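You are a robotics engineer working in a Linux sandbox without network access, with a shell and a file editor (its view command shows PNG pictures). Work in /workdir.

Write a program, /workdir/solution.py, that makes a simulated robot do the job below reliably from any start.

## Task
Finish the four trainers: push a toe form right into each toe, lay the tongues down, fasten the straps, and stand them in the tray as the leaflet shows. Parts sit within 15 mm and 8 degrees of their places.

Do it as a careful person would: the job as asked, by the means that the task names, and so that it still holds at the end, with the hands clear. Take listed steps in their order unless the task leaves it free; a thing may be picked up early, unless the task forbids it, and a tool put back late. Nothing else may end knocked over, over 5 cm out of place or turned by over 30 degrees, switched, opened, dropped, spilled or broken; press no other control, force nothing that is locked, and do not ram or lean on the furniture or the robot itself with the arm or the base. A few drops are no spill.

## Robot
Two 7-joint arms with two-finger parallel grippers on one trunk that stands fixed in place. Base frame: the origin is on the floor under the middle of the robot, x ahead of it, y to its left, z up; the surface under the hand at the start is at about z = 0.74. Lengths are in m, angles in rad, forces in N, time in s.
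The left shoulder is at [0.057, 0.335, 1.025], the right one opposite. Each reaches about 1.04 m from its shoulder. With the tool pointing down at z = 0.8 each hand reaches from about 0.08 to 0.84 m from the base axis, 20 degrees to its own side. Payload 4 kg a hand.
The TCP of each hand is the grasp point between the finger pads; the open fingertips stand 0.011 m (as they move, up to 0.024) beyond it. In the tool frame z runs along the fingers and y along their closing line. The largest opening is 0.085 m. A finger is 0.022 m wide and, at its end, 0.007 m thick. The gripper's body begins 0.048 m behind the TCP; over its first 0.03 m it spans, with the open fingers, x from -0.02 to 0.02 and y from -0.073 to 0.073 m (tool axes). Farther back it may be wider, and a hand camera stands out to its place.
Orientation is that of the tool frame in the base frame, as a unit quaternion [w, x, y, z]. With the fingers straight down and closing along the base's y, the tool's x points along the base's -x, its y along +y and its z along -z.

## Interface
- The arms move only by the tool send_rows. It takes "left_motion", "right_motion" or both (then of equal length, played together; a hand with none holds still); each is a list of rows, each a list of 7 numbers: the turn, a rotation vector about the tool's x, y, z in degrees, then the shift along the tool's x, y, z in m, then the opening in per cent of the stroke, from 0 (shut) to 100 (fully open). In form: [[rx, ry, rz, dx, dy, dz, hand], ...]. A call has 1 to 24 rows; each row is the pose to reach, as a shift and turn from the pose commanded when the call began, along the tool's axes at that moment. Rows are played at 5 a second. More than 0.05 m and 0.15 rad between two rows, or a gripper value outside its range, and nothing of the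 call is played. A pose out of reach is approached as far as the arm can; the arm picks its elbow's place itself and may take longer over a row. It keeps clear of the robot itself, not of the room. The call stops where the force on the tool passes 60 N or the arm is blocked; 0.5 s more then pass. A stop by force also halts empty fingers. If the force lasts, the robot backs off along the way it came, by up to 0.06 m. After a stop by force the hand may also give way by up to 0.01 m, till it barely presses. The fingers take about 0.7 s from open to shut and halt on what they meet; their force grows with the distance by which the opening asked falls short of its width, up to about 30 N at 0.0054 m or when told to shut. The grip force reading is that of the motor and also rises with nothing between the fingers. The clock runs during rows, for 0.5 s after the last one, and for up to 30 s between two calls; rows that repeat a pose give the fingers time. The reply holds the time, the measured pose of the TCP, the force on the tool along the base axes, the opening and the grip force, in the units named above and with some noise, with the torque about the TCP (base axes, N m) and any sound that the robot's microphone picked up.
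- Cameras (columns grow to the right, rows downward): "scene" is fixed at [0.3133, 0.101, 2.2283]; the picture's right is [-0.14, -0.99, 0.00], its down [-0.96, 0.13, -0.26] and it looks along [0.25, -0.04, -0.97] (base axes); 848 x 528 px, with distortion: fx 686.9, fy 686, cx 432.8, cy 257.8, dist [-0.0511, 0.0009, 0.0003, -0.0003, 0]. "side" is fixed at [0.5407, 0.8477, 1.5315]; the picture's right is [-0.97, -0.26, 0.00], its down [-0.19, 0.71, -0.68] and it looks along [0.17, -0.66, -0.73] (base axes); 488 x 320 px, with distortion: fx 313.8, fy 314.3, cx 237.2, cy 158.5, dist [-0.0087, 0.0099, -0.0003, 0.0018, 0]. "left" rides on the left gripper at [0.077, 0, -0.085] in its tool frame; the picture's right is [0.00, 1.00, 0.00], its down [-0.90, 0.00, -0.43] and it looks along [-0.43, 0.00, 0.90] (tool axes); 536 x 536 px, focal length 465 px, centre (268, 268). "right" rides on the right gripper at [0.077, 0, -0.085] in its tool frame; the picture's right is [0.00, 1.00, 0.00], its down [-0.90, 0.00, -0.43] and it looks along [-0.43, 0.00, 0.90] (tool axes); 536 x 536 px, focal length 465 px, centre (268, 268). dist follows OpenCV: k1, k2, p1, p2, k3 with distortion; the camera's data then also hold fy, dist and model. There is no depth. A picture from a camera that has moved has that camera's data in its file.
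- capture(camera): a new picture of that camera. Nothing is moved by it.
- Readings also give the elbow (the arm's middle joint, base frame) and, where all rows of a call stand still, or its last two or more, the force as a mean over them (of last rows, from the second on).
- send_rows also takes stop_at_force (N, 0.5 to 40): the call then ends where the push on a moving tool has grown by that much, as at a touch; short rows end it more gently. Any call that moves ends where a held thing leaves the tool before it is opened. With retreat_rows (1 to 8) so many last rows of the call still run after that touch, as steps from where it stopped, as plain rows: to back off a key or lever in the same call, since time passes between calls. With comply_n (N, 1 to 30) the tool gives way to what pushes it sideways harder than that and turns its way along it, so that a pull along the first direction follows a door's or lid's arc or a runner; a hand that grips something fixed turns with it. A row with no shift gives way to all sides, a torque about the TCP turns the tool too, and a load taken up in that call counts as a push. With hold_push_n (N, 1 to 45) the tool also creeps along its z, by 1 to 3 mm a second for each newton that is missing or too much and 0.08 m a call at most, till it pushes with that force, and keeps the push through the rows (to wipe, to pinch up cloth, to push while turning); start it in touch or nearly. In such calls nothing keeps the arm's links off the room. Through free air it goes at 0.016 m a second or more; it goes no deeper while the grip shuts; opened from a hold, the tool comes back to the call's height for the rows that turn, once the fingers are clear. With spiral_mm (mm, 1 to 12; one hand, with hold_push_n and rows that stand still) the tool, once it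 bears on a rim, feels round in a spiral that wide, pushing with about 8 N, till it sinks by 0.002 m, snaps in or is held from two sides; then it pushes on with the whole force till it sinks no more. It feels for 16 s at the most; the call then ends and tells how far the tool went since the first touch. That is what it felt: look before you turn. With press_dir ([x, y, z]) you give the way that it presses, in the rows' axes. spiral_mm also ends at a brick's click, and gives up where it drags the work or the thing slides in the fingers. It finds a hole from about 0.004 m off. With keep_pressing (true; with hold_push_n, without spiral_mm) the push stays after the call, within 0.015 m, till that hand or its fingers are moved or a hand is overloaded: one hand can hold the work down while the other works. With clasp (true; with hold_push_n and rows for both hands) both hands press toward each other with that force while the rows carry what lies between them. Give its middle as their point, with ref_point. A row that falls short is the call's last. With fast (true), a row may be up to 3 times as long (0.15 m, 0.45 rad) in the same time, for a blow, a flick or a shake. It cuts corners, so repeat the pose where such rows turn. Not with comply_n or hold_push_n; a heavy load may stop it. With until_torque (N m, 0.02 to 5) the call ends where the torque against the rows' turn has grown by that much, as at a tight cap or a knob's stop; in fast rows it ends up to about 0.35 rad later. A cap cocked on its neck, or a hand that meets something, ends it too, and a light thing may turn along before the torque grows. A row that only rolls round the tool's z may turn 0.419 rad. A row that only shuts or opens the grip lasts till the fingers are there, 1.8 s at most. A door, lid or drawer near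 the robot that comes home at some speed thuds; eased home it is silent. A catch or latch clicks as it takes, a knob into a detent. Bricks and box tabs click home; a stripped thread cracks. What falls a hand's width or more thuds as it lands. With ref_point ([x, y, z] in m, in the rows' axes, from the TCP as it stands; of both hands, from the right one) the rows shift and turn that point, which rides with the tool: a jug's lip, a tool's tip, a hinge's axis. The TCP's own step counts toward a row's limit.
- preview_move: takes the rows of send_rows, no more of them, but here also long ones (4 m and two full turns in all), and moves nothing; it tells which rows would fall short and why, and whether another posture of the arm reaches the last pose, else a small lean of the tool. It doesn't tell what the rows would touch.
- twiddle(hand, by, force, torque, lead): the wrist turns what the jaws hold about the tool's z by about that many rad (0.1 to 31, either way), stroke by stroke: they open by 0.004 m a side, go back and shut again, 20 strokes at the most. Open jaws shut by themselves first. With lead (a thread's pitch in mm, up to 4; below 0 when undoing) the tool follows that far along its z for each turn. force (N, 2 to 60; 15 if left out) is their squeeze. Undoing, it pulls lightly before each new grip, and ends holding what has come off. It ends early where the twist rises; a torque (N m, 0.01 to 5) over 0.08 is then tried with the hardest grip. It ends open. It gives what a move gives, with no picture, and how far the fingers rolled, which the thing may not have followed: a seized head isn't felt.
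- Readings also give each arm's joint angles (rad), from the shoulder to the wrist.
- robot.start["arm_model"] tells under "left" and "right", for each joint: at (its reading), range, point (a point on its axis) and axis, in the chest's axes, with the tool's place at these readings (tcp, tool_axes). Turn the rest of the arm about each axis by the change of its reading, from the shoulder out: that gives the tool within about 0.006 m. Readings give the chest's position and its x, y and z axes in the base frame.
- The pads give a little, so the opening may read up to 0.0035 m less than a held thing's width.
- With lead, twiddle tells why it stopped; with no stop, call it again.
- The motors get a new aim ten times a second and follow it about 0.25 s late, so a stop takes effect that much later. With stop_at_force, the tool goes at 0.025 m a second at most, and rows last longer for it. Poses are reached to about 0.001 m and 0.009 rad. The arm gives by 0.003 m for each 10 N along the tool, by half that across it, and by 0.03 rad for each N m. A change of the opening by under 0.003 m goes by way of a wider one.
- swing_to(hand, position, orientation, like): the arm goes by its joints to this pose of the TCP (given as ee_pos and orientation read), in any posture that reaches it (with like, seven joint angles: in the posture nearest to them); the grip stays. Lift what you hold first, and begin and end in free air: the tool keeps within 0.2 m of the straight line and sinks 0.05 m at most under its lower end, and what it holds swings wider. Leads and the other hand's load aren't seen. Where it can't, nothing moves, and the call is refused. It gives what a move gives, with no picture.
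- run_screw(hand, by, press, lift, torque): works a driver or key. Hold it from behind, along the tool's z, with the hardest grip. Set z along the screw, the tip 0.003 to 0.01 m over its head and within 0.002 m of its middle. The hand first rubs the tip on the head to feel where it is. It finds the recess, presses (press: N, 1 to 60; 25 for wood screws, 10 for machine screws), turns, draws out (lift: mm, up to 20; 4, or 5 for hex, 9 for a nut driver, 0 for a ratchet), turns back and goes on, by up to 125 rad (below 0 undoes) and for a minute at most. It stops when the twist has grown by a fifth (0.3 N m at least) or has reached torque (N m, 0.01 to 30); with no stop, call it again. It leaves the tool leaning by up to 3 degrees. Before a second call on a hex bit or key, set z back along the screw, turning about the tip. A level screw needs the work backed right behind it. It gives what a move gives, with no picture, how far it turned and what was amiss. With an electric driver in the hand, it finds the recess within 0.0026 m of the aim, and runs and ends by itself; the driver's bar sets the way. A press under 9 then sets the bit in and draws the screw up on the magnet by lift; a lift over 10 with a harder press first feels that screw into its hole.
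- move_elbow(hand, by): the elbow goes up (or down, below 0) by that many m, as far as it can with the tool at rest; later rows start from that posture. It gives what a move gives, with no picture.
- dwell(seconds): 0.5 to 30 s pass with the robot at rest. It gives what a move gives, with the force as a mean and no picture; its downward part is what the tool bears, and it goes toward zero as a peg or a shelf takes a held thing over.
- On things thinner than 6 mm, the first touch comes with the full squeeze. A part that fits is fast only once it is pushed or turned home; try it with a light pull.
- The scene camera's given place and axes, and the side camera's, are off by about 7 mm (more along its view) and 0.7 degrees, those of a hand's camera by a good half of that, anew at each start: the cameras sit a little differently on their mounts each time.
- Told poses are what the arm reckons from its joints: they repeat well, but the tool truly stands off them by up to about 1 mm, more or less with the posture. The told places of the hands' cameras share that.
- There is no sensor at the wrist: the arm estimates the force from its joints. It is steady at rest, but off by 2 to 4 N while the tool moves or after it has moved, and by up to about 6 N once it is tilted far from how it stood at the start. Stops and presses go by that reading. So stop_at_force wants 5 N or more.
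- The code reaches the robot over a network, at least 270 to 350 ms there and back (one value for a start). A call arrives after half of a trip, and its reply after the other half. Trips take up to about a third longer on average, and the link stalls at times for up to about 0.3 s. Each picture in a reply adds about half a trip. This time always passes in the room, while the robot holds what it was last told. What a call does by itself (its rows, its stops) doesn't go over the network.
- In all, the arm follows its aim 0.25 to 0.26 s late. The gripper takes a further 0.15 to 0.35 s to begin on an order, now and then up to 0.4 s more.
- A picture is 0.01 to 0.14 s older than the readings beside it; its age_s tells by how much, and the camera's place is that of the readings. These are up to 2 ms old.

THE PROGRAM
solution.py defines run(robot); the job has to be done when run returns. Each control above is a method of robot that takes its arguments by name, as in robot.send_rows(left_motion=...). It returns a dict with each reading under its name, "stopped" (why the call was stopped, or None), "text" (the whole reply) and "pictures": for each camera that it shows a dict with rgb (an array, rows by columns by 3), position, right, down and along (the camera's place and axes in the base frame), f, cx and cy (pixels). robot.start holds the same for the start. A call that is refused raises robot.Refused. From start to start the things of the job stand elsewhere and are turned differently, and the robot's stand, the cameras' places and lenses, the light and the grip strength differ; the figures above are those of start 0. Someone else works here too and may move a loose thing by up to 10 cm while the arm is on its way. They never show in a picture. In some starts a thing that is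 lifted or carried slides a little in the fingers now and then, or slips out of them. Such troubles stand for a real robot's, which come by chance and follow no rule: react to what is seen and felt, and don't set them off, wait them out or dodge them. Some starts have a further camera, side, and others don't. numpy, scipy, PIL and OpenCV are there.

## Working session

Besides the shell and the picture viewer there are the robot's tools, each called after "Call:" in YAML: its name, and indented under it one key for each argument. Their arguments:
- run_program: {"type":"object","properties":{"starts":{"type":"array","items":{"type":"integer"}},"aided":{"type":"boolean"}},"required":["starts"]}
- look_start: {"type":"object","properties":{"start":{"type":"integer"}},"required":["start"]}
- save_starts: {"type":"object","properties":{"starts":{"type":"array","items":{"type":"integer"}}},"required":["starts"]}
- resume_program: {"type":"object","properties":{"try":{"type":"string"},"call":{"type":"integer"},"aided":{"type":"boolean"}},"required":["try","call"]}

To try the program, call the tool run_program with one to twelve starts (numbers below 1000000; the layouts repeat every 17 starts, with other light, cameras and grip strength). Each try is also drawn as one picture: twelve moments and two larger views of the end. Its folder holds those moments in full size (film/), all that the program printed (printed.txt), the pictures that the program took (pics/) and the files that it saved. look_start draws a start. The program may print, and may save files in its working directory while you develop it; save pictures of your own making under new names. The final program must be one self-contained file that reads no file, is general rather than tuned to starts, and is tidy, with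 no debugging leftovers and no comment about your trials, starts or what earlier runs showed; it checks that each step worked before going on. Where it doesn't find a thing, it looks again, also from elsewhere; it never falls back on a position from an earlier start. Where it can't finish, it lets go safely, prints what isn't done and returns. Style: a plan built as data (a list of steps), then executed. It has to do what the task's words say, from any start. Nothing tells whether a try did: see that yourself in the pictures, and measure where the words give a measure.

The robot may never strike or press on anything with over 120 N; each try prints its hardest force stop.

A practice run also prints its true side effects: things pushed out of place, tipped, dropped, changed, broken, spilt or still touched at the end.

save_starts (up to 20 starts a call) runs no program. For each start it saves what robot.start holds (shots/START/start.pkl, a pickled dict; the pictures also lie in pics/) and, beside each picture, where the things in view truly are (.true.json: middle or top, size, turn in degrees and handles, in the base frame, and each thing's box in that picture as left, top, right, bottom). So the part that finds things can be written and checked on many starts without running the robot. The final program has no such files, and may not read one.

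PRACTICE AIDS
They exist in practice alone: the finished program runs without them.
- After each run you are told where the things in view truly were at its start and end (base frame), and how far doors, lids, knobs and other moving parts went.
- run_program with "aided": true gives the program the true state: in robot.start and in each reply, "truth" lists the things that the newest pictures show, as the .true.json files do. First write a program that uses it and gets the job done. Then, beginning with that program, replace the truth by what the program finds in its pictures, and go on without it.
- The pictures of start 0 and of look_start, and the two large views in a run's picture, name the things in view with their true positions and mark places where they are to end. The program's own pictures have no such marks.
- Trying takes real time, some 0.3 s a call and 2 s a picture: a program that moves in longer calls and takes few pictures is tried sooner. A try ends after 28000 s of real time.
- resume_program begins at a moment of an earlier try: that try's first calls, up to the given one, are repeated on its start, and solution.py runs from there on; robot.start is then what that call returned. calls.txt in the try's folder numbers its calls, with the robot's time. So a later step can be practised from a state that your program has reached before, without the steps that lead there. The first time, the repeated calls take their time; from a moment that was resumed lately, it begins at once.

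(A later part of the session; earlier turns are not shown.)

Call:
run_program:
  starts: [120,121,122,123,124,125,126,127,102,105]
  aided: true

```text
start 120: the program ran to its end; ended at 1553 s after 663 calls; force stops 0; side effects: none; picture: runs/026_start120/film.png
truly, at the start (base frame, m): pair tray middle [0.701, 0.094, 0.752], turned -90.0 degrees; blue left trainer middle [0.72, 0.372, 0.793], turned -90.0 degrees; toe form middle [0.903, 0.505, 0.76], turned -29.0 degrees; blue right trainer middle [0.707, 0.56, 0.793], turned -49.0 degrees; toe form middle [0.909, 0.247, 0.76], turned -178.0 degrees; green left trainer middle [0.682, -0.365, 0.793], turned -78.0 degrees; toe form middle [0.887, -0.142, 0.76], turned 0.0 degrees; green right trainer middle [0.693, -0.192, 0.793], turned -86.0 degrees; toe form middle [1.007, -0.321, 0.76], turned -75.0 degrees; green right strap end middle [0.69, -0.114, 0.88], turned to 68.8 degrees (shut 0.0, open 70.0); green right inner collar middle [0.656, -0.167, 0.812], turned to -0.0 degrees (shut 0.0, open 28.0); green right outer collar middle [0.66, -0.223, 0.812], turned to -0.0 degrees (shut 0.0, open 28.0); green right strap middle [0.691, -0.132, 0.824], turned to 86.0 degrees (shut 0.0, open 88.0); green right tongue middle [0.717, -0.191, 0.845], turned to 60.0 degrees (shut 0.0, open 75.0); blue left strap end middle [0.722, 0.294, 0.88], turned to 68.8 degrees (shut 0.0, open 70.0); green left outer collar middle [0.642, -0.343, 0.812], turned to -0.0 degrees (shut 0.0, open 28.0)
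truly, at the end (base frame, m): pair tray middle [0.701, 0.094, 0.752], turned -90.0 degrees; blue left trainer middle [0.701, 0.25, 0.798], turned -89.0 degrees; toe form middle [0.773, 0.528, 0.789], turned -68.0 degrees; blue right trainer middle [0.778, 0.535, 0.793], turned -72.0 degrees; toe form middle [1.008, 0.438, 0.76], turned -133.0 degrees; green left trainer middle [0.682, -0.365, 0.793], turned -78.0 degrees; toe form middle [0.752, -0.058, 0.788], turned -94.0 degrees; green right trainer middle [0.701, -0.061, 0.798], turned -90.0 degrees; toe form middle [0.752, 0.251, 0.788], turned -90.0 degrees; green left outer collar middle [0.642, -0.343, 0.812], turned to -0.0 degrees (shut 0.0, open 28.0); green left strap end middle [0.701, -0.44, 0.88], turned to 68.8 degrees (shut 0.0, open 70.0); green left inner collar middle [0.654, -0.399, 0.812], turned to -0.0 degrees (shut 0.0, open 28.0); blue left outer collar middle [0.666, 0.279, 0.817], turned to -0.0 degrees (shut 0.0, open 28.0); green left tongue middle [0.705, -0.359, 0.845], turned to 60.0 degrees (shut 0.0, open 75.0); blue left inner collar middle [0.667, 0.222, 0.817], turned to -0.0 degrees (shut 0.0, open 28.0); blue left tongue middle [0.696, 0.251, 0.825], turned to -0.0 degrees (shut 0.0, open 75.0)
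truly, parts that move: green right strap end turns from 0 (shut) to 70 (open) degrees: 68.8 at the start, -0 to 69.7 on the way, -0 at the end; green right inner collar turns from 0 (shut) to 28 (open) degrees: -0 at the start, -0 to 10.4 on the way, -0 at the end; green right outer collar turns from 0 (shut) to 28 (open) degrees: -0 at the start, -0 to 11.7 on the way, -0 at the end; green right strap turns from 0 (shut) to 88 (open) degrees: 86 at the start, -0 to 87.1 on the way, -0 at the end; green right tongue turns from 0 (shut) to 75 (open) degrees: 60 at the start, -0 to 60 on the way, -0 at the end; blue left strap end turns from 0 (shut) to 70 (open) degrees: 68.8 at the start, -0 to 69.5 on the way, -0 at the end; green left outer collar turns from 0 (shut) to 28 (open) degrees: -0 at the start, -0 to -0 on the way, -0 at the end; blue left inner collar turns from 0 (shut) to 28 (open) degrees: -0 at the start, -0 to 12.8 on the way, -0 at the end
 cpu 200

start 121: the program ran to its end; ended at 1309 s after 517 calls; force stops 0; side effects: none; picture: runs/026_start121/film.png
truly, at the start (base frame, m): pair tray middle [0.651, 0.089, 0.752], turned -91.0 degrees; blue left trainer middle [0.661, 0.386, 0.793], turned -87.0 degrees; toe form middle [0.848, 0.585, 0.76], turned -87.0 degrees; blue right trainer middle [0.646, 0.547, 0.793], turned -110.0 degrees; toe form middle [0.846, 0.326, 0.76], turned 178.0 degrees; green left trainer middle [0.655, -0.377, 0.793], turned -68.0 degrees; toe form middle [0.85, -0.163, 0.76], turned -3.0 degrees; green right trainer middle [0.637, -0.209, 0.793], turned -97.0 degrees; toe form middle [0.969, -0.263, 0.76], turned -88.0 degrees; green right strap end middle [0.65, -0.133, 0.88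], turned to 68.8 degrees (shut 0.0, open 70.0); green right inner collar middle [0.606, -0.177, 0.812], turned to -0.0 degrees (shut 0.0, open 28.0); green right tongue middle [0.661, -0.213, 0.845], turned to 60.0 degrees (shut 0.0, open 75.0); green right outer collar middle [0.599, -0.234, 0.812], turned to -0.0 degrees (shut 0.0, open 28.0); green right strap middle [0.647, -0.151, 0.824], turned to 86.0 degrees (shut 0.0, open 88.0); blue left strap end middle [0.667, 0.309, 0.88], turned to 68.8 degrees (shut 0.0, open 70.0); green left outer collar middle [0.612, -0.363, 0.812], turned to -0.0 degrees (shut 0.0, open 28.0)
truly, at the end (base frame, m): pair tray middle [0.651, 0.089, 0.752], turned -91.0 degrees; blue left trainer middle [0.661, 0.386, 0.793], turned -87.0 degrees; toe form middle [0.698, 0.528, 0.79], turned -114.0 degrees; blue right trainer middle [0.688, 0.534, 0.793], turned -115.0 degrees; toe form middle [0.599, 0.036, 0.756], turned 118.0 degrees; green left trainer middle [0.655, -0.377, 0.793], turned -68.0 degrees; toe form middle [0.591, 0.134, 0.765], turned -62.0 degrees; green right trainer middle [0.696, -0.216, 0.793], turned -101.0 degrees; toe form middle [0.746, -0.225, 0.783], turned -101.0 degrees; blue left strap end middle [0.667, 0.309, 0.88], turned to 68.8 degrees (shut 0.0, open 70.0); blue left strap middle [0.666, 0.327, 0.824], turned to 86.0 degrees (shut 0.0, open 88.0); blue left inner collar middle [0.627, 0.357, 0.812], turned to -0.0 degrees (shut 0.0, open 28.0); blue left tongue middle [0.684, 0.388, 0.845], turned to 60.0 degrees (shut 0.0, open 75.0); green right strap end middle [0.713, -0.139, 0.879], turned to 69.7 degrees (shut 0.0, open 70.0); blue left outer collar middle [0.625, 0.414, 0.812],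 turned to -0.0 degrees (shut 0.0, open 28.0); green right strap middle [0.709, -0.158, 0.824], turned to 87.2 degrees (shut 0.0, open 88.0)
truly, parts that move: green right strap end turns from 0 (shut) to 70 (open) degrees: 68.8 at the start, 68.8 to 69.7 on the way, 69.7 at the end; green right inner collar turns from 0 (shut) to 28 (open) degrees: -0 at the start, -0 to 13.2 on the way, -0 at the end; green right tongue turns from 0 (shut) to 75 (open) degrees: 60 at the start, 59.9 to 60 on the way, 59.9 at the end; green right outer collar turns from 0 (shut) to 28 (open) degrees: -0 at the start, -0 to 14.4 on the way, -0 at the end; green right strap turns from 0 (shut) to 88 (open) degrees: 86 at the start, 86 to 87.2 on the way, 87.2 at the end; blue left strap end turns from 0 (shut) to 70 (open) degrees: 68.8 at the start, 68.8 to 68.8 on the way, 68.8 at the end; green left outer collar turns from 0 (shut) to 28 (open) degrees: -0 at the start, -0 to -0 on the way, -0 at the end; blue left inner collar turns from 0 (shut) to 28 (open) degrees: -0 at the start, -0 to -0 on the way, -0 at the end
 cpu 124

start 122: the program ran to its end; ended at 1462 s after 600 calls; force stops 0; side effects: none; picture: runs/026_start122/film.png
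truly, at the start (base frame, m): pair tray middle [0.661, 0.083, 0.752], turned -90.0 degrees; blue left trainer middle [0.648, 0.397, 0.793], turned -86.0 degrees; toe form middle [0.966, 0.453, 0.76], turned 133.0 degrees; blue right trainer middle [0.628, 0.585, 0.793], turned -73.0 degrees; toe form middle [0.891, 0.305, 0.76], turned -169.0 degrees; green left trainer middle [0.642, -0.363, 0.793], turned -97.0 degrees; toe form middle [0.851, -0.193, 0.76], turned -1.0 degrees; green right trainer middle [0.643, -0.199, 0.793], turned -94.0 degrees; toe form middle [0.886, -0.339, 0.76], turned 127.0 degrees; blue left strap end middle [0.657, 0.32, 0.88], turned to 68.8 degrees (shut 0.0, open 70.0); blue left inner collar middle [0.616, 0.367, 0.812], turned to -0.0 degrees (shut 0.0, open 28.0); blue left strap middle [0.655, 0.338, 0.824], turned to 86.0 degrees (shut 0.0, open 88.0); blue left outer collar middle [0.612, 0.423, 0.812], turned to -0.0 degrees (shut 0.0, open 28.0); blue left tongue middle [0.672, 0.399, 0.845], turned to 60.0 degrees (shut 0.0, open 75.0); green right strap end middle [0.651, -0.122, 0.88], turned to 68.8 degrees (shut 0.0, open 70.0); blue right outer collar middle [0.603, 0.547, 0.812], turned to -0.0 degrees (shut 0.0, open 28.0)
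truly, at the end (base frame, m): pair tray middle [0.661, 0.083, 0.752], turned -90.0 degrees; blue left trainer middle [0.658, 0.237, 0.798], turned -89.0 degrees; toe form middle [0.71, 0.133, 0.788], turned -90.0 degrees; blue right trainer middle [0.66, 0.133, 0.798], turned -90.0 degrees; toe form middle [0.709, 0.237, 0.788], turned -89.0 degrees; green left trainer middle [0.659, 0.029, 0.798], turned -89.0 degrees; toe form middle [0.709, 0.029, 0.788], turned -88.0 degrees; green right trainer middle [0.655, -0.199, 0.793], turned -92.0 degrees; toe form middle [0.705, -0.202, 0.783], turned -93.0 degrees; blue left outer collar middle [0.623, 0.266, 0.817], turned to -0.0 degrees (shut 0.0, open 28.0); green right outer collar middle [0.619, -0.227, 0.812], turned to -0.0 degrees (shut 0.0, open 28.0); blue left inner collar middle [0.624, 0.209, 0.817], turned to -0.0 degrees (shut 0.0, open 28.0); blue left tongue middle [0.654, 0.238, 0.825], turned to -0.0 degrees (shut 0.0, open 75.0); blue left strap end middle [0.661, 0.269, 0.816], turned to -0.0 degrees (shut 0.0, open 70.0); blue left strap middle [0.661, 0.22, 0.83], turned to -0.0 degrees (shut 0.0, open 88.0); green right tongue middle [0.65, -0.199, 0.82], turned to -0.0 degrees (shut 0.0, open 75.0)
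truly, parts that move: blue left strap end turns from 0 (shut) to 70 (open) degrees: 68.8 at the start, -0 to 69.1 on the way, -0 at the end; blue left inner collar turns from 0 (shut) to 28 (open) degrees: -0 at the start, -0 to 12.6 on the way, -0 at the end; blue left strap turns from 0 (shut) to 88 (open) degrees: 86 at the start, -0 to 86.4 on the way, -0 at the end; blue left outer collar turns from 0 (shut) to 28 (open) degrees: -0 at the start, -0 to 10.1 on the way, -0 at the end; blue left tongue turns from 0 (shut) to 75 (open) degrees: 60 at the start, -0 to 60 on the way, -0 at the end; green right strap end turns from 0 (shut) to 70 (open) degrees: 68.8 at the start, -0 to 69.4 on the way, -0 at the end; blue right outer collar turns from 0 (shut) to 28 (open) degrees: -0 at the start, -0 to 10.8 on the way, -0 at the end; green left strap end turns from 0 (shut) to 70 (open) degrees: 68.8 at the start, -0 to 69.6 on the way, -0 at the end
; cpu 66

start 123: the program ran to its end; ended at 1180 s after 486 calls; force stops 0; side effects: none; picture: runs/026_start123/film.png
truly, at the start (base frame, m): pair tray middle [0.692, 0.079, 0.752], turned -89.0 degrees; blue left trainer middle [0.701, 0.37, 0.793], turned -88.0 degrees; toe form middle [0.997, 0.506, 0.76], turned -60.0 degrees; blue right trainer middle [0.686, 0.579, 0.793], turned -35.0 degrees; toe form middle [0.877, 0.318, 0.76], turned 177.0 degrees; green left trainer middle [0.719, -0.329, 0.793], turned -88.0 degrees; toe form middle [0.889, -0.221, 0.76], turned -4.0 degrees; green right trainer middle [0.692, -0.217, 0.793], turned -88.0 degrees; toe form middle [0.937, -0.387, 0.76], turned 119.0 degrees; green right strap end middle [0.693, -0.14, 0.88], turned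 to 68.8 degrees (shut 0.0, open 70.0); green right inner collar middle [0.657, -0.19, 0.812], turned to -0.0 degrees (shut 0.0, open 28.0); green right outer collar middle [0.659, -0.247, 0.812], turned to -0.0 degrees (shut 0.0, open 28.0); green right tongue middle [0.716, -0.217, 0.845], turned to 60.0 degrees (shut 0.0, open 75.0); green right strap middle [0.693, -0.157, 0.824], turned to 86.0 degrees (shut 0.0, open 88.0); blue left strap end middle [0.707, 0.293, 0.88], turned to 68.8 degrees (shut 0.0, open 70.0); green left outer collar middle [0.683, -0.301, 0.812], turned to -0.0 degrees (shut 0.0, open 28.0)
truly, at the end (base frame, m): pair tray middle [0.692, 0.079, 0.752], turned -89.0 degrees; blue left trainer middle [0.701, 0.37, 0.793], turned -88.0 degrees; toe form middle [0.722, 0.633, 0.783], turned -37.0 degrees; blue right trainer middle [0.693, 0.591, 0.793], turned -37.0 degrees; toe form middle [1.03, 0.426, 0.76], turned -144.0 degrees; green left trainer middle [0.719, -0.329, 0.793], turned -88.0 degrees; toe form middle [0.642, 0.028, 0.765], turned -70.0 degrees; green right trainer middle [0.692, -0.217, 0.793], turned -88.0 degrees; toe form middle [0.638, 0.136, 0.765], turned 122.0 degrees; blue left strap end middle [0.707, 0.293, 0.88], turned to 68.8 degrees (shut 0.0, open 70.0); blue left strap middle [0.706, 0.31, 0.824], turned to 86.0 degrees (shut 0.0, open 88.0); blue left inner collar middle [0.668, 0.341, 0.812], turned to -0.0 degrees (shut 0.0, open 28.0); blue left tongue middle [0.725, 0.371, 0.845], turned to 60.0 degrees (shut 0.0, open 75.0); green right strap end middle [0.693, -0.14, 0.88], turned to 68.8 degrees (shut 0.0, open 70.0); blue left outer collar middle [0.665, 0.398, 0.812], turned to -0.0 degrees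 (shut 0.0, open 28.0); green right strap middle [0.693, -0.157, 0.824], turned to 86.0 degrees (shut 0.0, open 88.0)
truly, parts that move: green right strap end turns from 0 (shut) to 70 (open) degrees: 68.8 at the start, 68.8 to 68.8 on the way, 68.8 at the end; green right inner collar turns from 0 (shut) to 28 (open) degrees: -0 at the start, -0 to -0 on the way, -0 at the end; green right outer collar turns from 0 (shut) to 28 (open) degrees: -0 at the start, -0 to -0 on the way, -0 at the end; green right tongue turns from 0 (shut) to 75 (open) degrees: 60 at the start, 60 to 60 on the way, 60 at the end; green right strap turns from 0 (shut) to 88 (open) degrees: 86 at the start, 86 to 86 on the way, 86 at the end; blue left strap end turns from 0 (shut) to 70 (open) degrees: 68.8 at the start, 68.8 to 68.8 on the way, 68.8 at the end; green left outer collar turns from 0 (shut) to 28 (open) degrees: -0 at the start, -0 to -0 on the way, -0 at the end; blue left inner collar turns from 0 (shut) to 28 (open) degrees: -0 at the start, -0 to -0 on the way, -0 at the end
 cpu 186

start 124: the program ran to its end; ended at 1018 s after 479 calls; force stops 0; side effects: fin navy r form on the floor; fin mint l form on the floor; picture: runs/026_start124/film.png
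truly, at the start (base frame, m): pair tray middle [0.714, 0.081, 0.752], turned -89.0 degrees; blue left trainer middle [0.696, 0.363, 0.793], turned -86.0 degrees; toe form middle [0.977, 0.515, 0.76], turned -78.0 degrees; blue right trainer middle [0.679, 0.488, 0.793], turned -91.0 degrees; toe form middle [0.891, 0.302, 0.76], turned -179.0 degrees; green left trainer middle [0.697, -0.377, 0.793], turned -110.0 degrees; toe form middle [0.879, -0.202, 0.76], turned -4.0 degrees; green right trainer middle [0.689, -0.22, 0.793], turned -96.0 degrees; toe form middle [0.914, -0.356, 0.76], turned 147.0 degrees; blue left strap end middle [0.704, 0.286, 0.88], turned to 68.8 degrees (shut 0.0, open 70.0); blue left inner collar middle [0.663, 0.332, 0.812], turned to -0.0 degrees (shut 0.0, open 28.0); blue left strap middle [0.703, 0.304, 0.824], turned to 86.0 degrees (shut 0.0, open 88.0); blue left outer collar middle [0.659, 0.389, 0.812], turned to -0.0 degrees (shut 0.0, open 28.0); blue left tongue middle [0.719, 0.365, 0.845], turned to 60.0 degrees (shut 0.0, open 75.0); green right strap end middle [0.7, -0.144, 0.88], turned to 68.8 degrees (shut 0.0, open 70.0); blue right outer collar middle [0.644, 0.459, 0.812], turned to -0.0 degrees (shut 0.0, open 28.0)
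truly, at the end (base frame, m): pair tray middle [0.714, 0.082, 0.752], turned -89.0 degrees; blue left trainer middle [0.692, 0.362, 0.793], turned -86.0 degrees; toe form middle [0.671, 0.49, 0.812], turned -83.0 degrees; blue right trainer middle [0.673, 0.488, 0.793], turned -92.0 degrees; toe form middle [-0.633, 0.785, 0.011], turned -97.0 degrees; green left trainer middle [0.697, -0.377, 0.793], turned -110.0 degrees; toe form middle [0.354, 0.62, 0.011], turned -163.0 degrees; green right trainer middle [0.689, -0.22, 0.793], turned -96.0 degrees; toe form middle [0.684, 0.363, 0.797], turned -86.0 degrees; green left strap end middle [0.673, -0.451, 0.88], turned to 68.8 degrees (shut 0.0, open 70.0); green left tongue middle [0.72, -0.385, 0.845], turned to 60.0 degrees (shut 0.0, open 75.0); blue left strap end middle [0.701, 0.289, 0.881], turned to 67.0 degrees (shut 0.0, open 70.0); green left strap middle [0.679, -0.434, 0.824], turned to 86.0 degrees (shut 0.0, open 88.0); green right tongue middle [0.712, -0.224, 0.845], turned to 60.0 degrees (shut 0.0, open 75.0); blue left inner collar middle [0.66, 0.332, 0.812], turned to -0.0 degrees (shut 0.0, open 28.0); green left outer collar middle [0.675, -0.338, 0.812], turned to -0.0 degrees (shut 0.0, open 28.0)
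truly, parts that move: blue left strap end turns from 0 (shut) to 70 (open) degrees: 68.8 at the start, 66.4 to 68.8 on the way, 67 at the end; blue left inner collar turns from 0 (shut) to 28 (open) degrees: -0 at the start, -0 to 11.9 on the way, -0 at the end; blue left strap turns from 0 (shut) to 88 (open) degrees: 86 at the start, 83 to 86 on the way, 83.8 at the end; blue left outer collar turns from 0 (shut) to 28 (open) degrees: -0 at the start, -0 to 14.6 on the way, -0 at the end; blue left tongue turns from 0 (shut) to 75 (open) degrees: 60 at the start, 60 to 60 on the way, 60 at the end; green right strap end turns from 0 (shut) to 70 (open) degrees: 68.8 at the start, 68.8 to 68.8 on the way, 68.8 at the end; blue right outer collar turns from 0 (shut) to 28 (open) degrees: -0 at the start, -0 to 17 on the way, 7.8 at the end; green left strap end turns from 0 (shut) to 70 (open) degrees: 68.8 at the start, 68.8 to 68.8 on the way, 68.8 at the end
; cpu 92

start 125: the program ran to its end; ended at 1038 s after 424 calls; force stops 0; side effects: none; picture: runs/026_start125/film.png
truly, at the start (base frame, m): pair tray middle [0.711, 0.089, 0.752], turned -91.0 degrees; blue left trainer middle [0.698, 0.365, 0.793], turned -90.0 degrees; toe form middle [0.905, 0.494, 0.76], turned 179.0 degrees; blue right trainer middle [0.71, 0.528, 0.793], turned -77.0 degrees; toe form middle [0.893, 0.297, 0.76], turned 179.0 degrees; green left trainer middle [0.685, -0.331, 0.793], turned -94.0 degrees; toe form middle [0.902, -0.191, 0.76], turned -101.0 degrees; green right trainer middle [0.679, -0.201, 0.793], turned -95.0 degrees; toe form middle [0.969, -0.318, 0.76], turned -8.0 degrees; green right strap end middle [0.689, -0.124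, 0.88], turned to 68.8 degrees (shut 0.0, open 70.0); green right inner collar middle [0.646, -0.17, 0.812], turned to -0.0 degrees (shut 0.0, open 28.0); blue left strap end middle [0.702, 0.288, 0.88], turned to 68.8 degrees (shut 0.0, open 70.0); green right outer collar middle [0.642, -0.227, 0.812], turned to -0.0 degrees (shut 0.0, open 28.0); green right tongue middle [0.702, -0.204, 0.845], turned to 60.0 degrees (shut 0.0, open 75.0); green right strap middle [0.687, -0.142, 0.824], turned to 86.0 degrees (shut 0.0, open 88.0); blue left inner collar middle [0.664, 0.337, 0.812], turned to -0.0 degrees (shut 0.0, open 28.0)
truly, at the end (base frame, m): pair tray middle [0.711, 0.089, 0.752], turned -91.0 degrees; blue left trainer middle [0.699, 0.365, 0.793], turned -90.0 degrees; toe form middle [0.664, 0.142, 0.765], turned 104.0 degrees; blue right trainer middle [0.71, 0.514, 0.793], turned -83.0 degrees; toe form middle [0.885, 0.243, 0.76], turned 179.0 degrees; green left trainer middle [0.685, -0.331, 0.793], turned -94.0 degrees; toe form middle [0.696, 0.366, 0.817], turned -89.0 degrees; green right trainer middle [0.679, -0.201, 0.793], turned -95.0 degrees; toe form middle [1.02, -0.337, 0.76], turned -14.0 degrees; blue left strap end middle [0.702, 0.287, 0.879], turned to 68.9 degrees (shut 0.0, open 70.0); blue left strap middle [0.702, 0.305, 0.824], turned to 86.1 degrees (shut 0.0, open 88.0); blue left inner collar middle [0.664, 0.336, 0.813], turned to 3.2 degrees (shut 0.0, open 28.0); blue left tongue middle [0.722, 0.366, 0.845], turned to 60.0 degrees (shut 0.0, open 75.0); green right strap end middle [0.689, -0.124, 0.88], turned to 68.8 degrees (shut 0.0, open 70.0); blue left outer collar middle [0.664, 0.394, 0.812], turned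 to 1.9 degrees (shut 0.0, open 28.0); green right strap middle [0.687, -0.142, 0.824], turned to 86.0 degrees (shut 0.0, open 88.0)
truly, parts that move: green right strap end turns from 0 (shut) to 70 (open) degrees: 68.8 at the start, 68.8 to 68.8 on the way, 68.8 at the end; green right inner collar turns from 0 (shut) to 28 (open) degrees: -0 at the start, -0 to -0 on the way, -0 at the end; blue left strap end turns from 0 (shut) to 70 (open) degrees: 68.8 at the start, 68.8 to 68.9 on the way, 68.9 at the end; green right outer collar turns from 0 (shut) to 28 (open) degrees: -0 at the start, -0 to -0 on the way, -0 at the end; green right tongue turns from 0 (shut) to 75 (open) degrees: 60 at the start, 60 to 60 on the way, 60 at the end; green right strap turns from 0 (shut) to 88 (open) degrees: 86 at the start, 86 to 86 on the way, 86 at the end; blue left inner collar turns from 0 (shut) to 28 (open) degrees: -0 at the start, -0 to 13.2 on the way, 3.2 at the end; blue left strap turns from 0 (shut) to 88 (open) degrees: 86 at the start, 86 to 86.1 on the way, 86.1 at the end
 cpu 281

start 126: the program ran to its end; ended at 1549 s after 515 calls; force stops 0; side effects: none; picture: runs/026_start126/film.png
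truly, at the start (base frame, m): pair tray middle [0.702, 0.077, 0.752], turned 92.0 degrees; blue left trainer middle [0.713, 0.369, 0.793], turned -86.0 degrees; toe form middle [1.005, 0.399, 0.76], turned -76.0 degrees; blue right trainer middle [0.698, 0.489, 0.793], turned -90.0 degrees; toe form middle [0.883, 0.368, 0.76], turned -179.0 degrees; green left trainer middle [0.673, -0.352, 0.793], turned -89.0 degrees; toe form middle [0.957, -0.19, 0.76], turned -85.0 degrees; green right trainer middle [0.706, -0.227, 0.793], turned -89.0 degrees; toe form middle [0.894, -0.353, 0.76], turned 23.0 degrees; green right strap end middle [0.708, -0.15, 0.88], turned to 68.8 degrees (shut 0.0, open 70.0); green right inner collar middle [0.67, -0.2, 0.812], turned to -0.0 degrees (shut 0.0, open 28.0); green right outer collar middle [0.672, -0.257, 0.812], turned to -0.0 degrees (shut 0.0, open 28.0); green left outer collar middle [0.638, -0.323, 0.812], turned to -0.0 degrees (shut 0.0, open 28.0); green right strap middle [0.707, -0.167, 0.824], turned to 86.0 degrees (shut 0.0, open 88.0); green right tongue middle [0.73, -0.227, 0.845], turned to 60.0 degrees (shut 0.0, open 75.0); green left tongue middle [0.697, -0.351, 0.845], turned to 60.0 degrees (shut 0.0, open 75.0)
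truly, at the end (base frame, m): pair tray middle [0.702, 0.077, 0.752], turned 92.0 degrees; blue left trainer middle [0.73, 0.368, 0.793], turned -85.0 degrees; toe form middle [0.686, 0.488, 0.798], turned -91.0 degrees; blue right trainer middle [0.698, 0.489, 0.793], turned -90.0 degrees; toe form middle [0.989, 0.411, 0.76], turned -175.0 degrees; green left trainer middle [0.673, -0.352, 0.793], turned -89.0 degrees; toe form middle [0.757, 0.372, 0.782], turned -90.0 degrees; green right trainer middle [0.717, -0.226, 0.793], turned -89.0 degrees; toe form middle [0.769, -0.224, 0.783], turned -89.0 degrees; green left strap end middle [0.677, -0.429, 0.88], turned to 68.8 degrees (shut 0.0, open 70.0); green left outer collar middle [0.638, -0.323, 0.812], turned to -0.0 degrees (shut 0.0, open 28.0); green left inner collar middle [0.639, -0.38, 0.812], turned to -0.0 degrees (shut 0.0, open 28.0); green left tongue middle [0.697, -0.351, 0.845], turned to 60.0 degrees (shut 0.0, open 75.0); green left strap middle [0.676, -0.411, 0.824], turned to 86.0 degrees (shut 0.0, open 88.0); green right outer collar middle [0.683, -0.255, 0.812], turned to -0.0 degrees (shut 0.0, open 28.0); blue left strap end middle [0.74, 0.291, 0.879], turned to 69.3 degrees (shut 0.0, open 70.0)
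truly, parts that move: green right strap end turns from 0 (shut) to 70 (open) degrees: 68.8 at the start, -0 to 69.5 on the way, -0 at the end; green right inner collar turns from 0 (shut) to 28 (open) degrees: -0 at the start, -0 to 10.5 on the way, -0 at the end; green right outer collar turns from 0 (shut) to 28 (open) degrees: -0 at the start, -0 to 11.9 on the way, -0 at the end; green left outer collar turns from 0 (shut) to 28 (open) degrees: -0 at the start, -0 to -0 on the way, -0 at the end; green right strap turns from 0 (shut) to 88 (open) degrees: 86 at the start, -0 to 86.9 on the way, -0 at the end; green right tongue turns from 0 (shut) to 75 (open) degrees: 60 at the start, -0 to 60 on the way, -0 at the end; green left tongue turns from 0 (shut) to 75 (open) degrees: 60 at the start, 60 to 60 on the way, 60 at the end; green left strap end turns from 0 (shut) to 70 (open) degrees: 68.8 at the start, 68.8 to 68.8 on the way, 68.8 at the end
 cpu 506

start 127: the program ran to its end; ended at 1601 s after 693 calls; force stops 0; side effects: none; picture: runs/026_start127/film.png
truly, at the start (base frame, m): pair tray middle [0.717, 0.08, 0.752], turned -92.0 degrees; blue left trainer middle [0.679, 0.372, 0.793], turned -91.0 degrees; toe form middle [0.894, 0.493, 0.76], turned 103.0 degrees; blue right trainer middle [0.672, 0.544, 0.793], turned -49.0 degrees; toe form middle [0.949, 0.351, 0.76], turned 174.0 degrees; green left trainer middle [0.7, -0.359, 0.793], turned -67.0 degrees; toe form middle [0.9, -0.123, 0.76], turned -2.0 degrees; green right trainer middle [0.676, -0.2, 0.793], turned -92.0 degrees; toe form middle [0.965, -0.365, 0.76], turned -101.0 degrees; green right strap end middle [0.681, -0.123, 0.88], turned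 to 68.8 degrees (shut 0.0, open 70.0); green right inner collar middle [0.642, -0.171, 0.812], turned to -0.0 degrees (shut 0.0, open 28.0); blue left strap end middle [0.68, 0.295, 0.88], turned to 68.8 degrees (shut 0.0, open 70.0); green right strap middle [0.68, -0.141, 0.824], turned to 86.0 degrees (shut 0.0, open 88.0); green right outer collar middle [0.64, -0.228, 0.812], turned to -0.0 degrees (shut 0.0, open 28.0); green right tongue middle [0.699, -0.201, 0.845], turned to 60.0 degrees (shut 0.0, open 75.0); blue left strap middle [0.68, 0.312, 0.824], turned to 86.0 degrees (shut 0.0, open 88.0)
truly, at the end (base frame, m): pair tray middle [0.717, 0.08, 0.752], turned -92.0 degrees; blue left trainer middle [0.797, 0.36, 0.793], turned -104.0 degrees; toe form middle [0.743, 0.604, 0.783], turned -56.0 degrees; blue right trainer middle [0.703, 0.573, 0.793], turned -54.0 degrees; toe form middle [0.844, 0.35, 0.783], turned -103.0 degrees; green left trainer middle [0.713, 0.036, 0.798], turned -91.0 degrees; toe form middle [0.763, 0.035, 0.788], turned -91.0 degrees; green right trainer middle [0.711, -0.068, 0.798], turned -92.0 degrees; toe form middle [0.762, -0.069, 0.788], turned -92.0 degrees; blue left strap middle [0.796, 0.342, 0.825], turned to -0.0 degrees (shut 0.0, open 88.0); blue left tongue middle [0.793, 0.362, 0.82], turned to -0.0 degrees (shut 0.0, open 75.0); blue left outer collar middle [0.77, 0.396, 0.812], turned to -0.0 degrees (shut 0.0, open 28.0); blue left inner collar middle [0.757, 0.341, 0.812], turned to -0.0 degrees (shut 0.0, open 28.0); blue left strap end middle [0.808, 0.39, 0.811], turned to -0.0 degrees (shut 0.0, open 70.0); blue right outer collar middle [0.692, 0.529, 0.812], turned to -0.0 degrees (shut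 0.0, open 28.0); blue right tongue middle [0.7, 0.569, 0.82], turned to -0.0 degrees (shut 0.0, open 75.0)
truly, parts that move: green right strap end turns from 0 (shut) to 70 (open) degrees: 68.8 at the start, -0 to 69.7 on the way, -0 at the end; green right inner collar turns from 0 (shut) to 28 (open) degrees: -0 at the start, -0 to 11.1 on the way, -0 at the end; blue left strap end turns from 0 (shut) to 70 (open) degrees: 68.8 at the start, -0 to 70.3 on the way, -0 at the end; green right strap turns from 0 (shut) to 88 (open) degrees: 86 at the start, -0 to 87.1 on the way, -0 at the end; green right outer collar turns from 0 (shut) to 28 (open) degrees: -0 at the start, -0 to 10.7 on the way, -0 at the end; green right tongue turns from 0 (shut) to 75 (open) degrees: 60 at the start, -0 to 60 on the way, -0 at the end; blue left strap turns from 0 (shut) to 88 (open) degrees: 86 at the start, -0 to 87.9 on the way, -0 at the end; blue left inner collar turns from 0 (shut) to 28 (open) degrees: -0 at the start, -0 to 10.2 on the way, -0 at the end
; cpu 64

start 102: the program ran to its end; ended at 1161 s after 495 calls; force stops 0; side effects: none; picture: runs/026_start102/film.png
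truly, at the start (base frame, m): pair tray middle [0.652, 0.069, 0.752], turned -90.0 degrees; blue left trainer middle [0.635, 0.392, 0.793], turned -86.0 degrees; toe form middle [0.886, 0.482, 0.76], turned -112.0 degrees; blue right trainer middle [0.674, 0.538, 0.793], turned -93.0 degrees; toe form middle [0.879, 0.346, 0.76], turned 72.0 degrees; green left trainer middle [0.643, -0.373, 0.793], turned -89.0 degrees; toe form middle [0.835, -0.153, 0.76], turned -2.0 degrees; green right trainer middle [0.665, -0.233, 0.793], turned -90.0 degrees; toe form middle [0.904, -0.32, 0.76], turned 4.0 degrees; blue left strap end middle [0.643, 0.315, 0.88], turned to 68.8 degrees (shut 0.0, open 70.0); blue left inner collar middle [0.602, 0.362, 0.812], turned to -0.0 degrees (shut 0.0, open 28.0); green right strap end middle [0.668, -0.156, 0.88], turned to 68.8 degrees (shut 0.0, open 70.0); blue left strap middle [0.641, 0.332, 0.824], turned to 86.0 degrees (shut 0.0, open 88.0); blue left outer collar middle [0.599, 0.419, 0.812], turned to -0.0 degrees (shut 0.0, open 28.0); blue left tongue middle [0.659, 0.394, 0.845], turned to 60.0 degrees (shut 0.0, open 75.0); green right inner collar middle [0.63, -0.205, 0.812], turned to -0.0 degrees (shut 0.0, open 28.0)
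truly, at the end (base frame, m): pair tray middle [0.652, 0.069, 0.752], turned -90.0 degrees; blue left trainer middle [0.669, 0.395, 0.793], turned -88.0 degrees; toe form middle [0.674, 0.538, 0.815], turned -95.0 degrees; blue right trainer middle [0.674, 0.539, 0.793], turned -94.0 degrees; toe form middle [0.721, 0.396, 0.783], turned -88.0 degrees; green left trainer middle [0.643, -0.373, 0.793], turned -89.0 degrees; toe form middle [0.748, -0.231, 0.783], turned -90.0 degrees; green right trainer middle [0.697, -0.232, 0.793], turned -90.0 degrees; toe form middle [0.602, 0.017, 0.765], turned 120.0 degrees; green right strap end middle [0.7, -0.153, 0.879], turned to 69.7 degrees (shut 0.0, open 70.0); green right strap middle [0.7, -0.172, 0.824], turned to 87.1 degrees (shut 0.0, open 88.0); green right inner collar middle [0.662, -0.204, 0.812], turned to -0.0 degrees (shut 0.0, open 28.0); green left strap end middle [0.648, -0.45, 0.88], turned to 68.8 degrees (shut 0.0, open 70.0); green left outer collar middle [0.608, -0.344, 0.812], turned to -0.0 degrees (shut 0.0, open 28.0); green right tongue middle [0.721, -0.233, 0.845], turned to 59.9 degrees (shut 0.0, open 75.0); green left inner collar middle [0.609, -0.401, 0.812], turned to -0.0 degrees (shut 0.0, open 28.0)
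truly, parts that move: blue left strap end turns from 0 (shut) to 70 (open) degrees: 68.8 at the start, 68.8 to 69.7 on the way, 69.7 at the end; blue left inner collar turns from 0 (shut) to 28 (open) degrees: -0 at the start, -0 to 11.5 on the way, -0 at the end; green right strap end turns from 0 (shut) to 70 (open) degrees: 68.8 at the start, 68.8 to 69.7 on the way, 69.7 at the end; blue left strap turns from 0 (shut) to 88 (open) degrees: 86 at the start, 86 to 87.2 on the way, 87.2 at the end; blue left outer collar turns from 0 (shut) to 28 (open) degrees: -0 at the start, -0 to 11.4 on the way, -0 at the end; blue left tongue turns from 0 (shut) to 75 (open) degrees: 60 at the start, 59.9 to 60 on the way, 59.9 at the end; green right inner collar turns from 0 (shut) to 28 (open) degrees: -0 at the start, -0 to 12.4 on the way, -0 at the end; green left strap end turns from 0 (shut) to 70 (open) degrees: 68.8 at the start, 68.8 to 68.8 on the way, 68.8 at the end
; cpu 99

start 105: the program ran to its end; ended at 1615 s after 650 calls; force stops 0; side effects: none; picture: runs/026_start105/film.png
truly, at the start (base frame, m): pair tray middle [0.661, 0.083, 0.752], turned -90.0 degrees; blue left trainer middle [0.648, 0.397, 0.793], turned -86.0 degrees; toe form middle [0.966, 0.453, 0.76], turned 133.0 degrees; blue right trainer middle [0.628, 0.585, 0.793], turned -73.0 degrees; toe form middle [0.891, 0.305, 0.76], turned -169.0 degrees; green left trainer middle [0.642, -0.363, 0.793], turned -97.0 degrees; toe form middle [0.851, -0.193, 0.76], turned -1.0 degrees; green right trainer middle [0.643, -0.199, 0.793], turned -94.0 degrees; toe form middle [0.886, -0.339, 0.76], turned 127.0 degrees; green right strap end middle [0.651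, -0.122, 0.88], turned to 68.8 degrees (shut 0.0, open 70.0); green right inner collar middle [0.61, -0.169, 0.812], turned to -0.0 degrees (shut 0.0, open 28.0); green right tongue middle [0.667, -0.201, 0.845], turned to 60.0 degrees (shut 0.0, open 75.0); green right strap middle [0.649, -0.14, 0.824], turned to 86.0 degrees (shut 0.0, open 88.0); green right outer collar middle [0.607, -0.226, 0.812], turned to -0.0 degrees (shut 0.0, open 28.0); blue left strap end middle [0.657, 0.32, 0.88], turned to 68.8 degrees (shut 0.0, open 70.0); blue left inner collar middle [0.616, 0.367, 0.812], turned to -0.0 degrees (shut 0.0, open 28.0)
truly, at the end (base frame, m): pair tray middle [0.661, 0.083, 0.752], turned -90.0 degrees; blue left trainer middle [0.648, 0.397, 0.793], turned -86.0 degrees; toe form middle [0.691, 0.604, 0.783], turned -73.0 degrees; blue right trainer middle [0.643, 0.591, 0.793], turned -73.0 degrees; toe form middle [0.648, 0.398, 0.814], turned -87.0 degrees; green left trainer middle [0.664, -0.368, 0.793], turned -96.0 degrees; toe form middle [0.716, -0.375, 0.783], turned -96.0 degrees; green right trainer middle [0.666, -0.073, 0.798], turned -89.0 degrees; toe form middle [0.716, -0.073, 0.788], turned -91.0 degrees; blue left strap end middle [0.657, 0.32, 0.879], turned to 69.0 degrees (shut 0.0, open 70.0); green left strap end middle [0.659, -0.448, 0.878], turned to 70.0 degrees (shut 0.0, open 70.0); blue left inner collar middle [0.616, 0.367, 0.812], turned to 1.0 degrees (shut 0.0, open 28.0); green left outer collar middle [0.633, -0.336, 0.812], turned to -0.0 degrees (shut 0.0, open 28.0); blue left outer collar middle [0.612, 0.424, 0.812], turned to 1.8 degrees (shut 0.0, open 28.0); green left inner collar middle [0.627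, -0.392, 0.812], turned to -0.0 degrees (shut 0.0, open 28.0); blue left strap middle [0.655, 0.338, 0.824], turned to 86.2 degrees (shut 0.0, open 88.0)
truly, parts that move: green right strap end turns from 0 (shut) to 70 (open) degrees: 68.8 at the start, -0 to 69.3 on the way, -0 at the end; green right inner collar turns from 0 (shut) to 28 (open) degrees: -0 at the start, -0 to 12.2 on the way, -0 at the end; green right tongue turns from 0 (shut) to 75 (open) degrees: 60 at the start, -0 to 60 on the way, -0 at the end; green right strap turns from 0 (shut) to 88 (open) degrees: 86 at the start, -0 to 86.7 on the way, -0 at the end; green right outer collar turns from 0 (shut) to 28 (open) degrees: -0 at the start, -0 to 10.8 on the way, -0 at the end; blue left strap end turns from 0 (shut) to 70 (open) degrees: 68.8 at the start, 68.8 to 69 on the way, 69 at the end; blue left inner collar turns from 0 (shut) to 28 (open) degrees: -0 at the start, -0 to 10.6 on the way, 1 at the end; blue left strap turns from 0 (shut) to 88 (open) degrees: 86 at the start, 86 to 86.2 on the way, 86.2 at the end
; cpu 75
```

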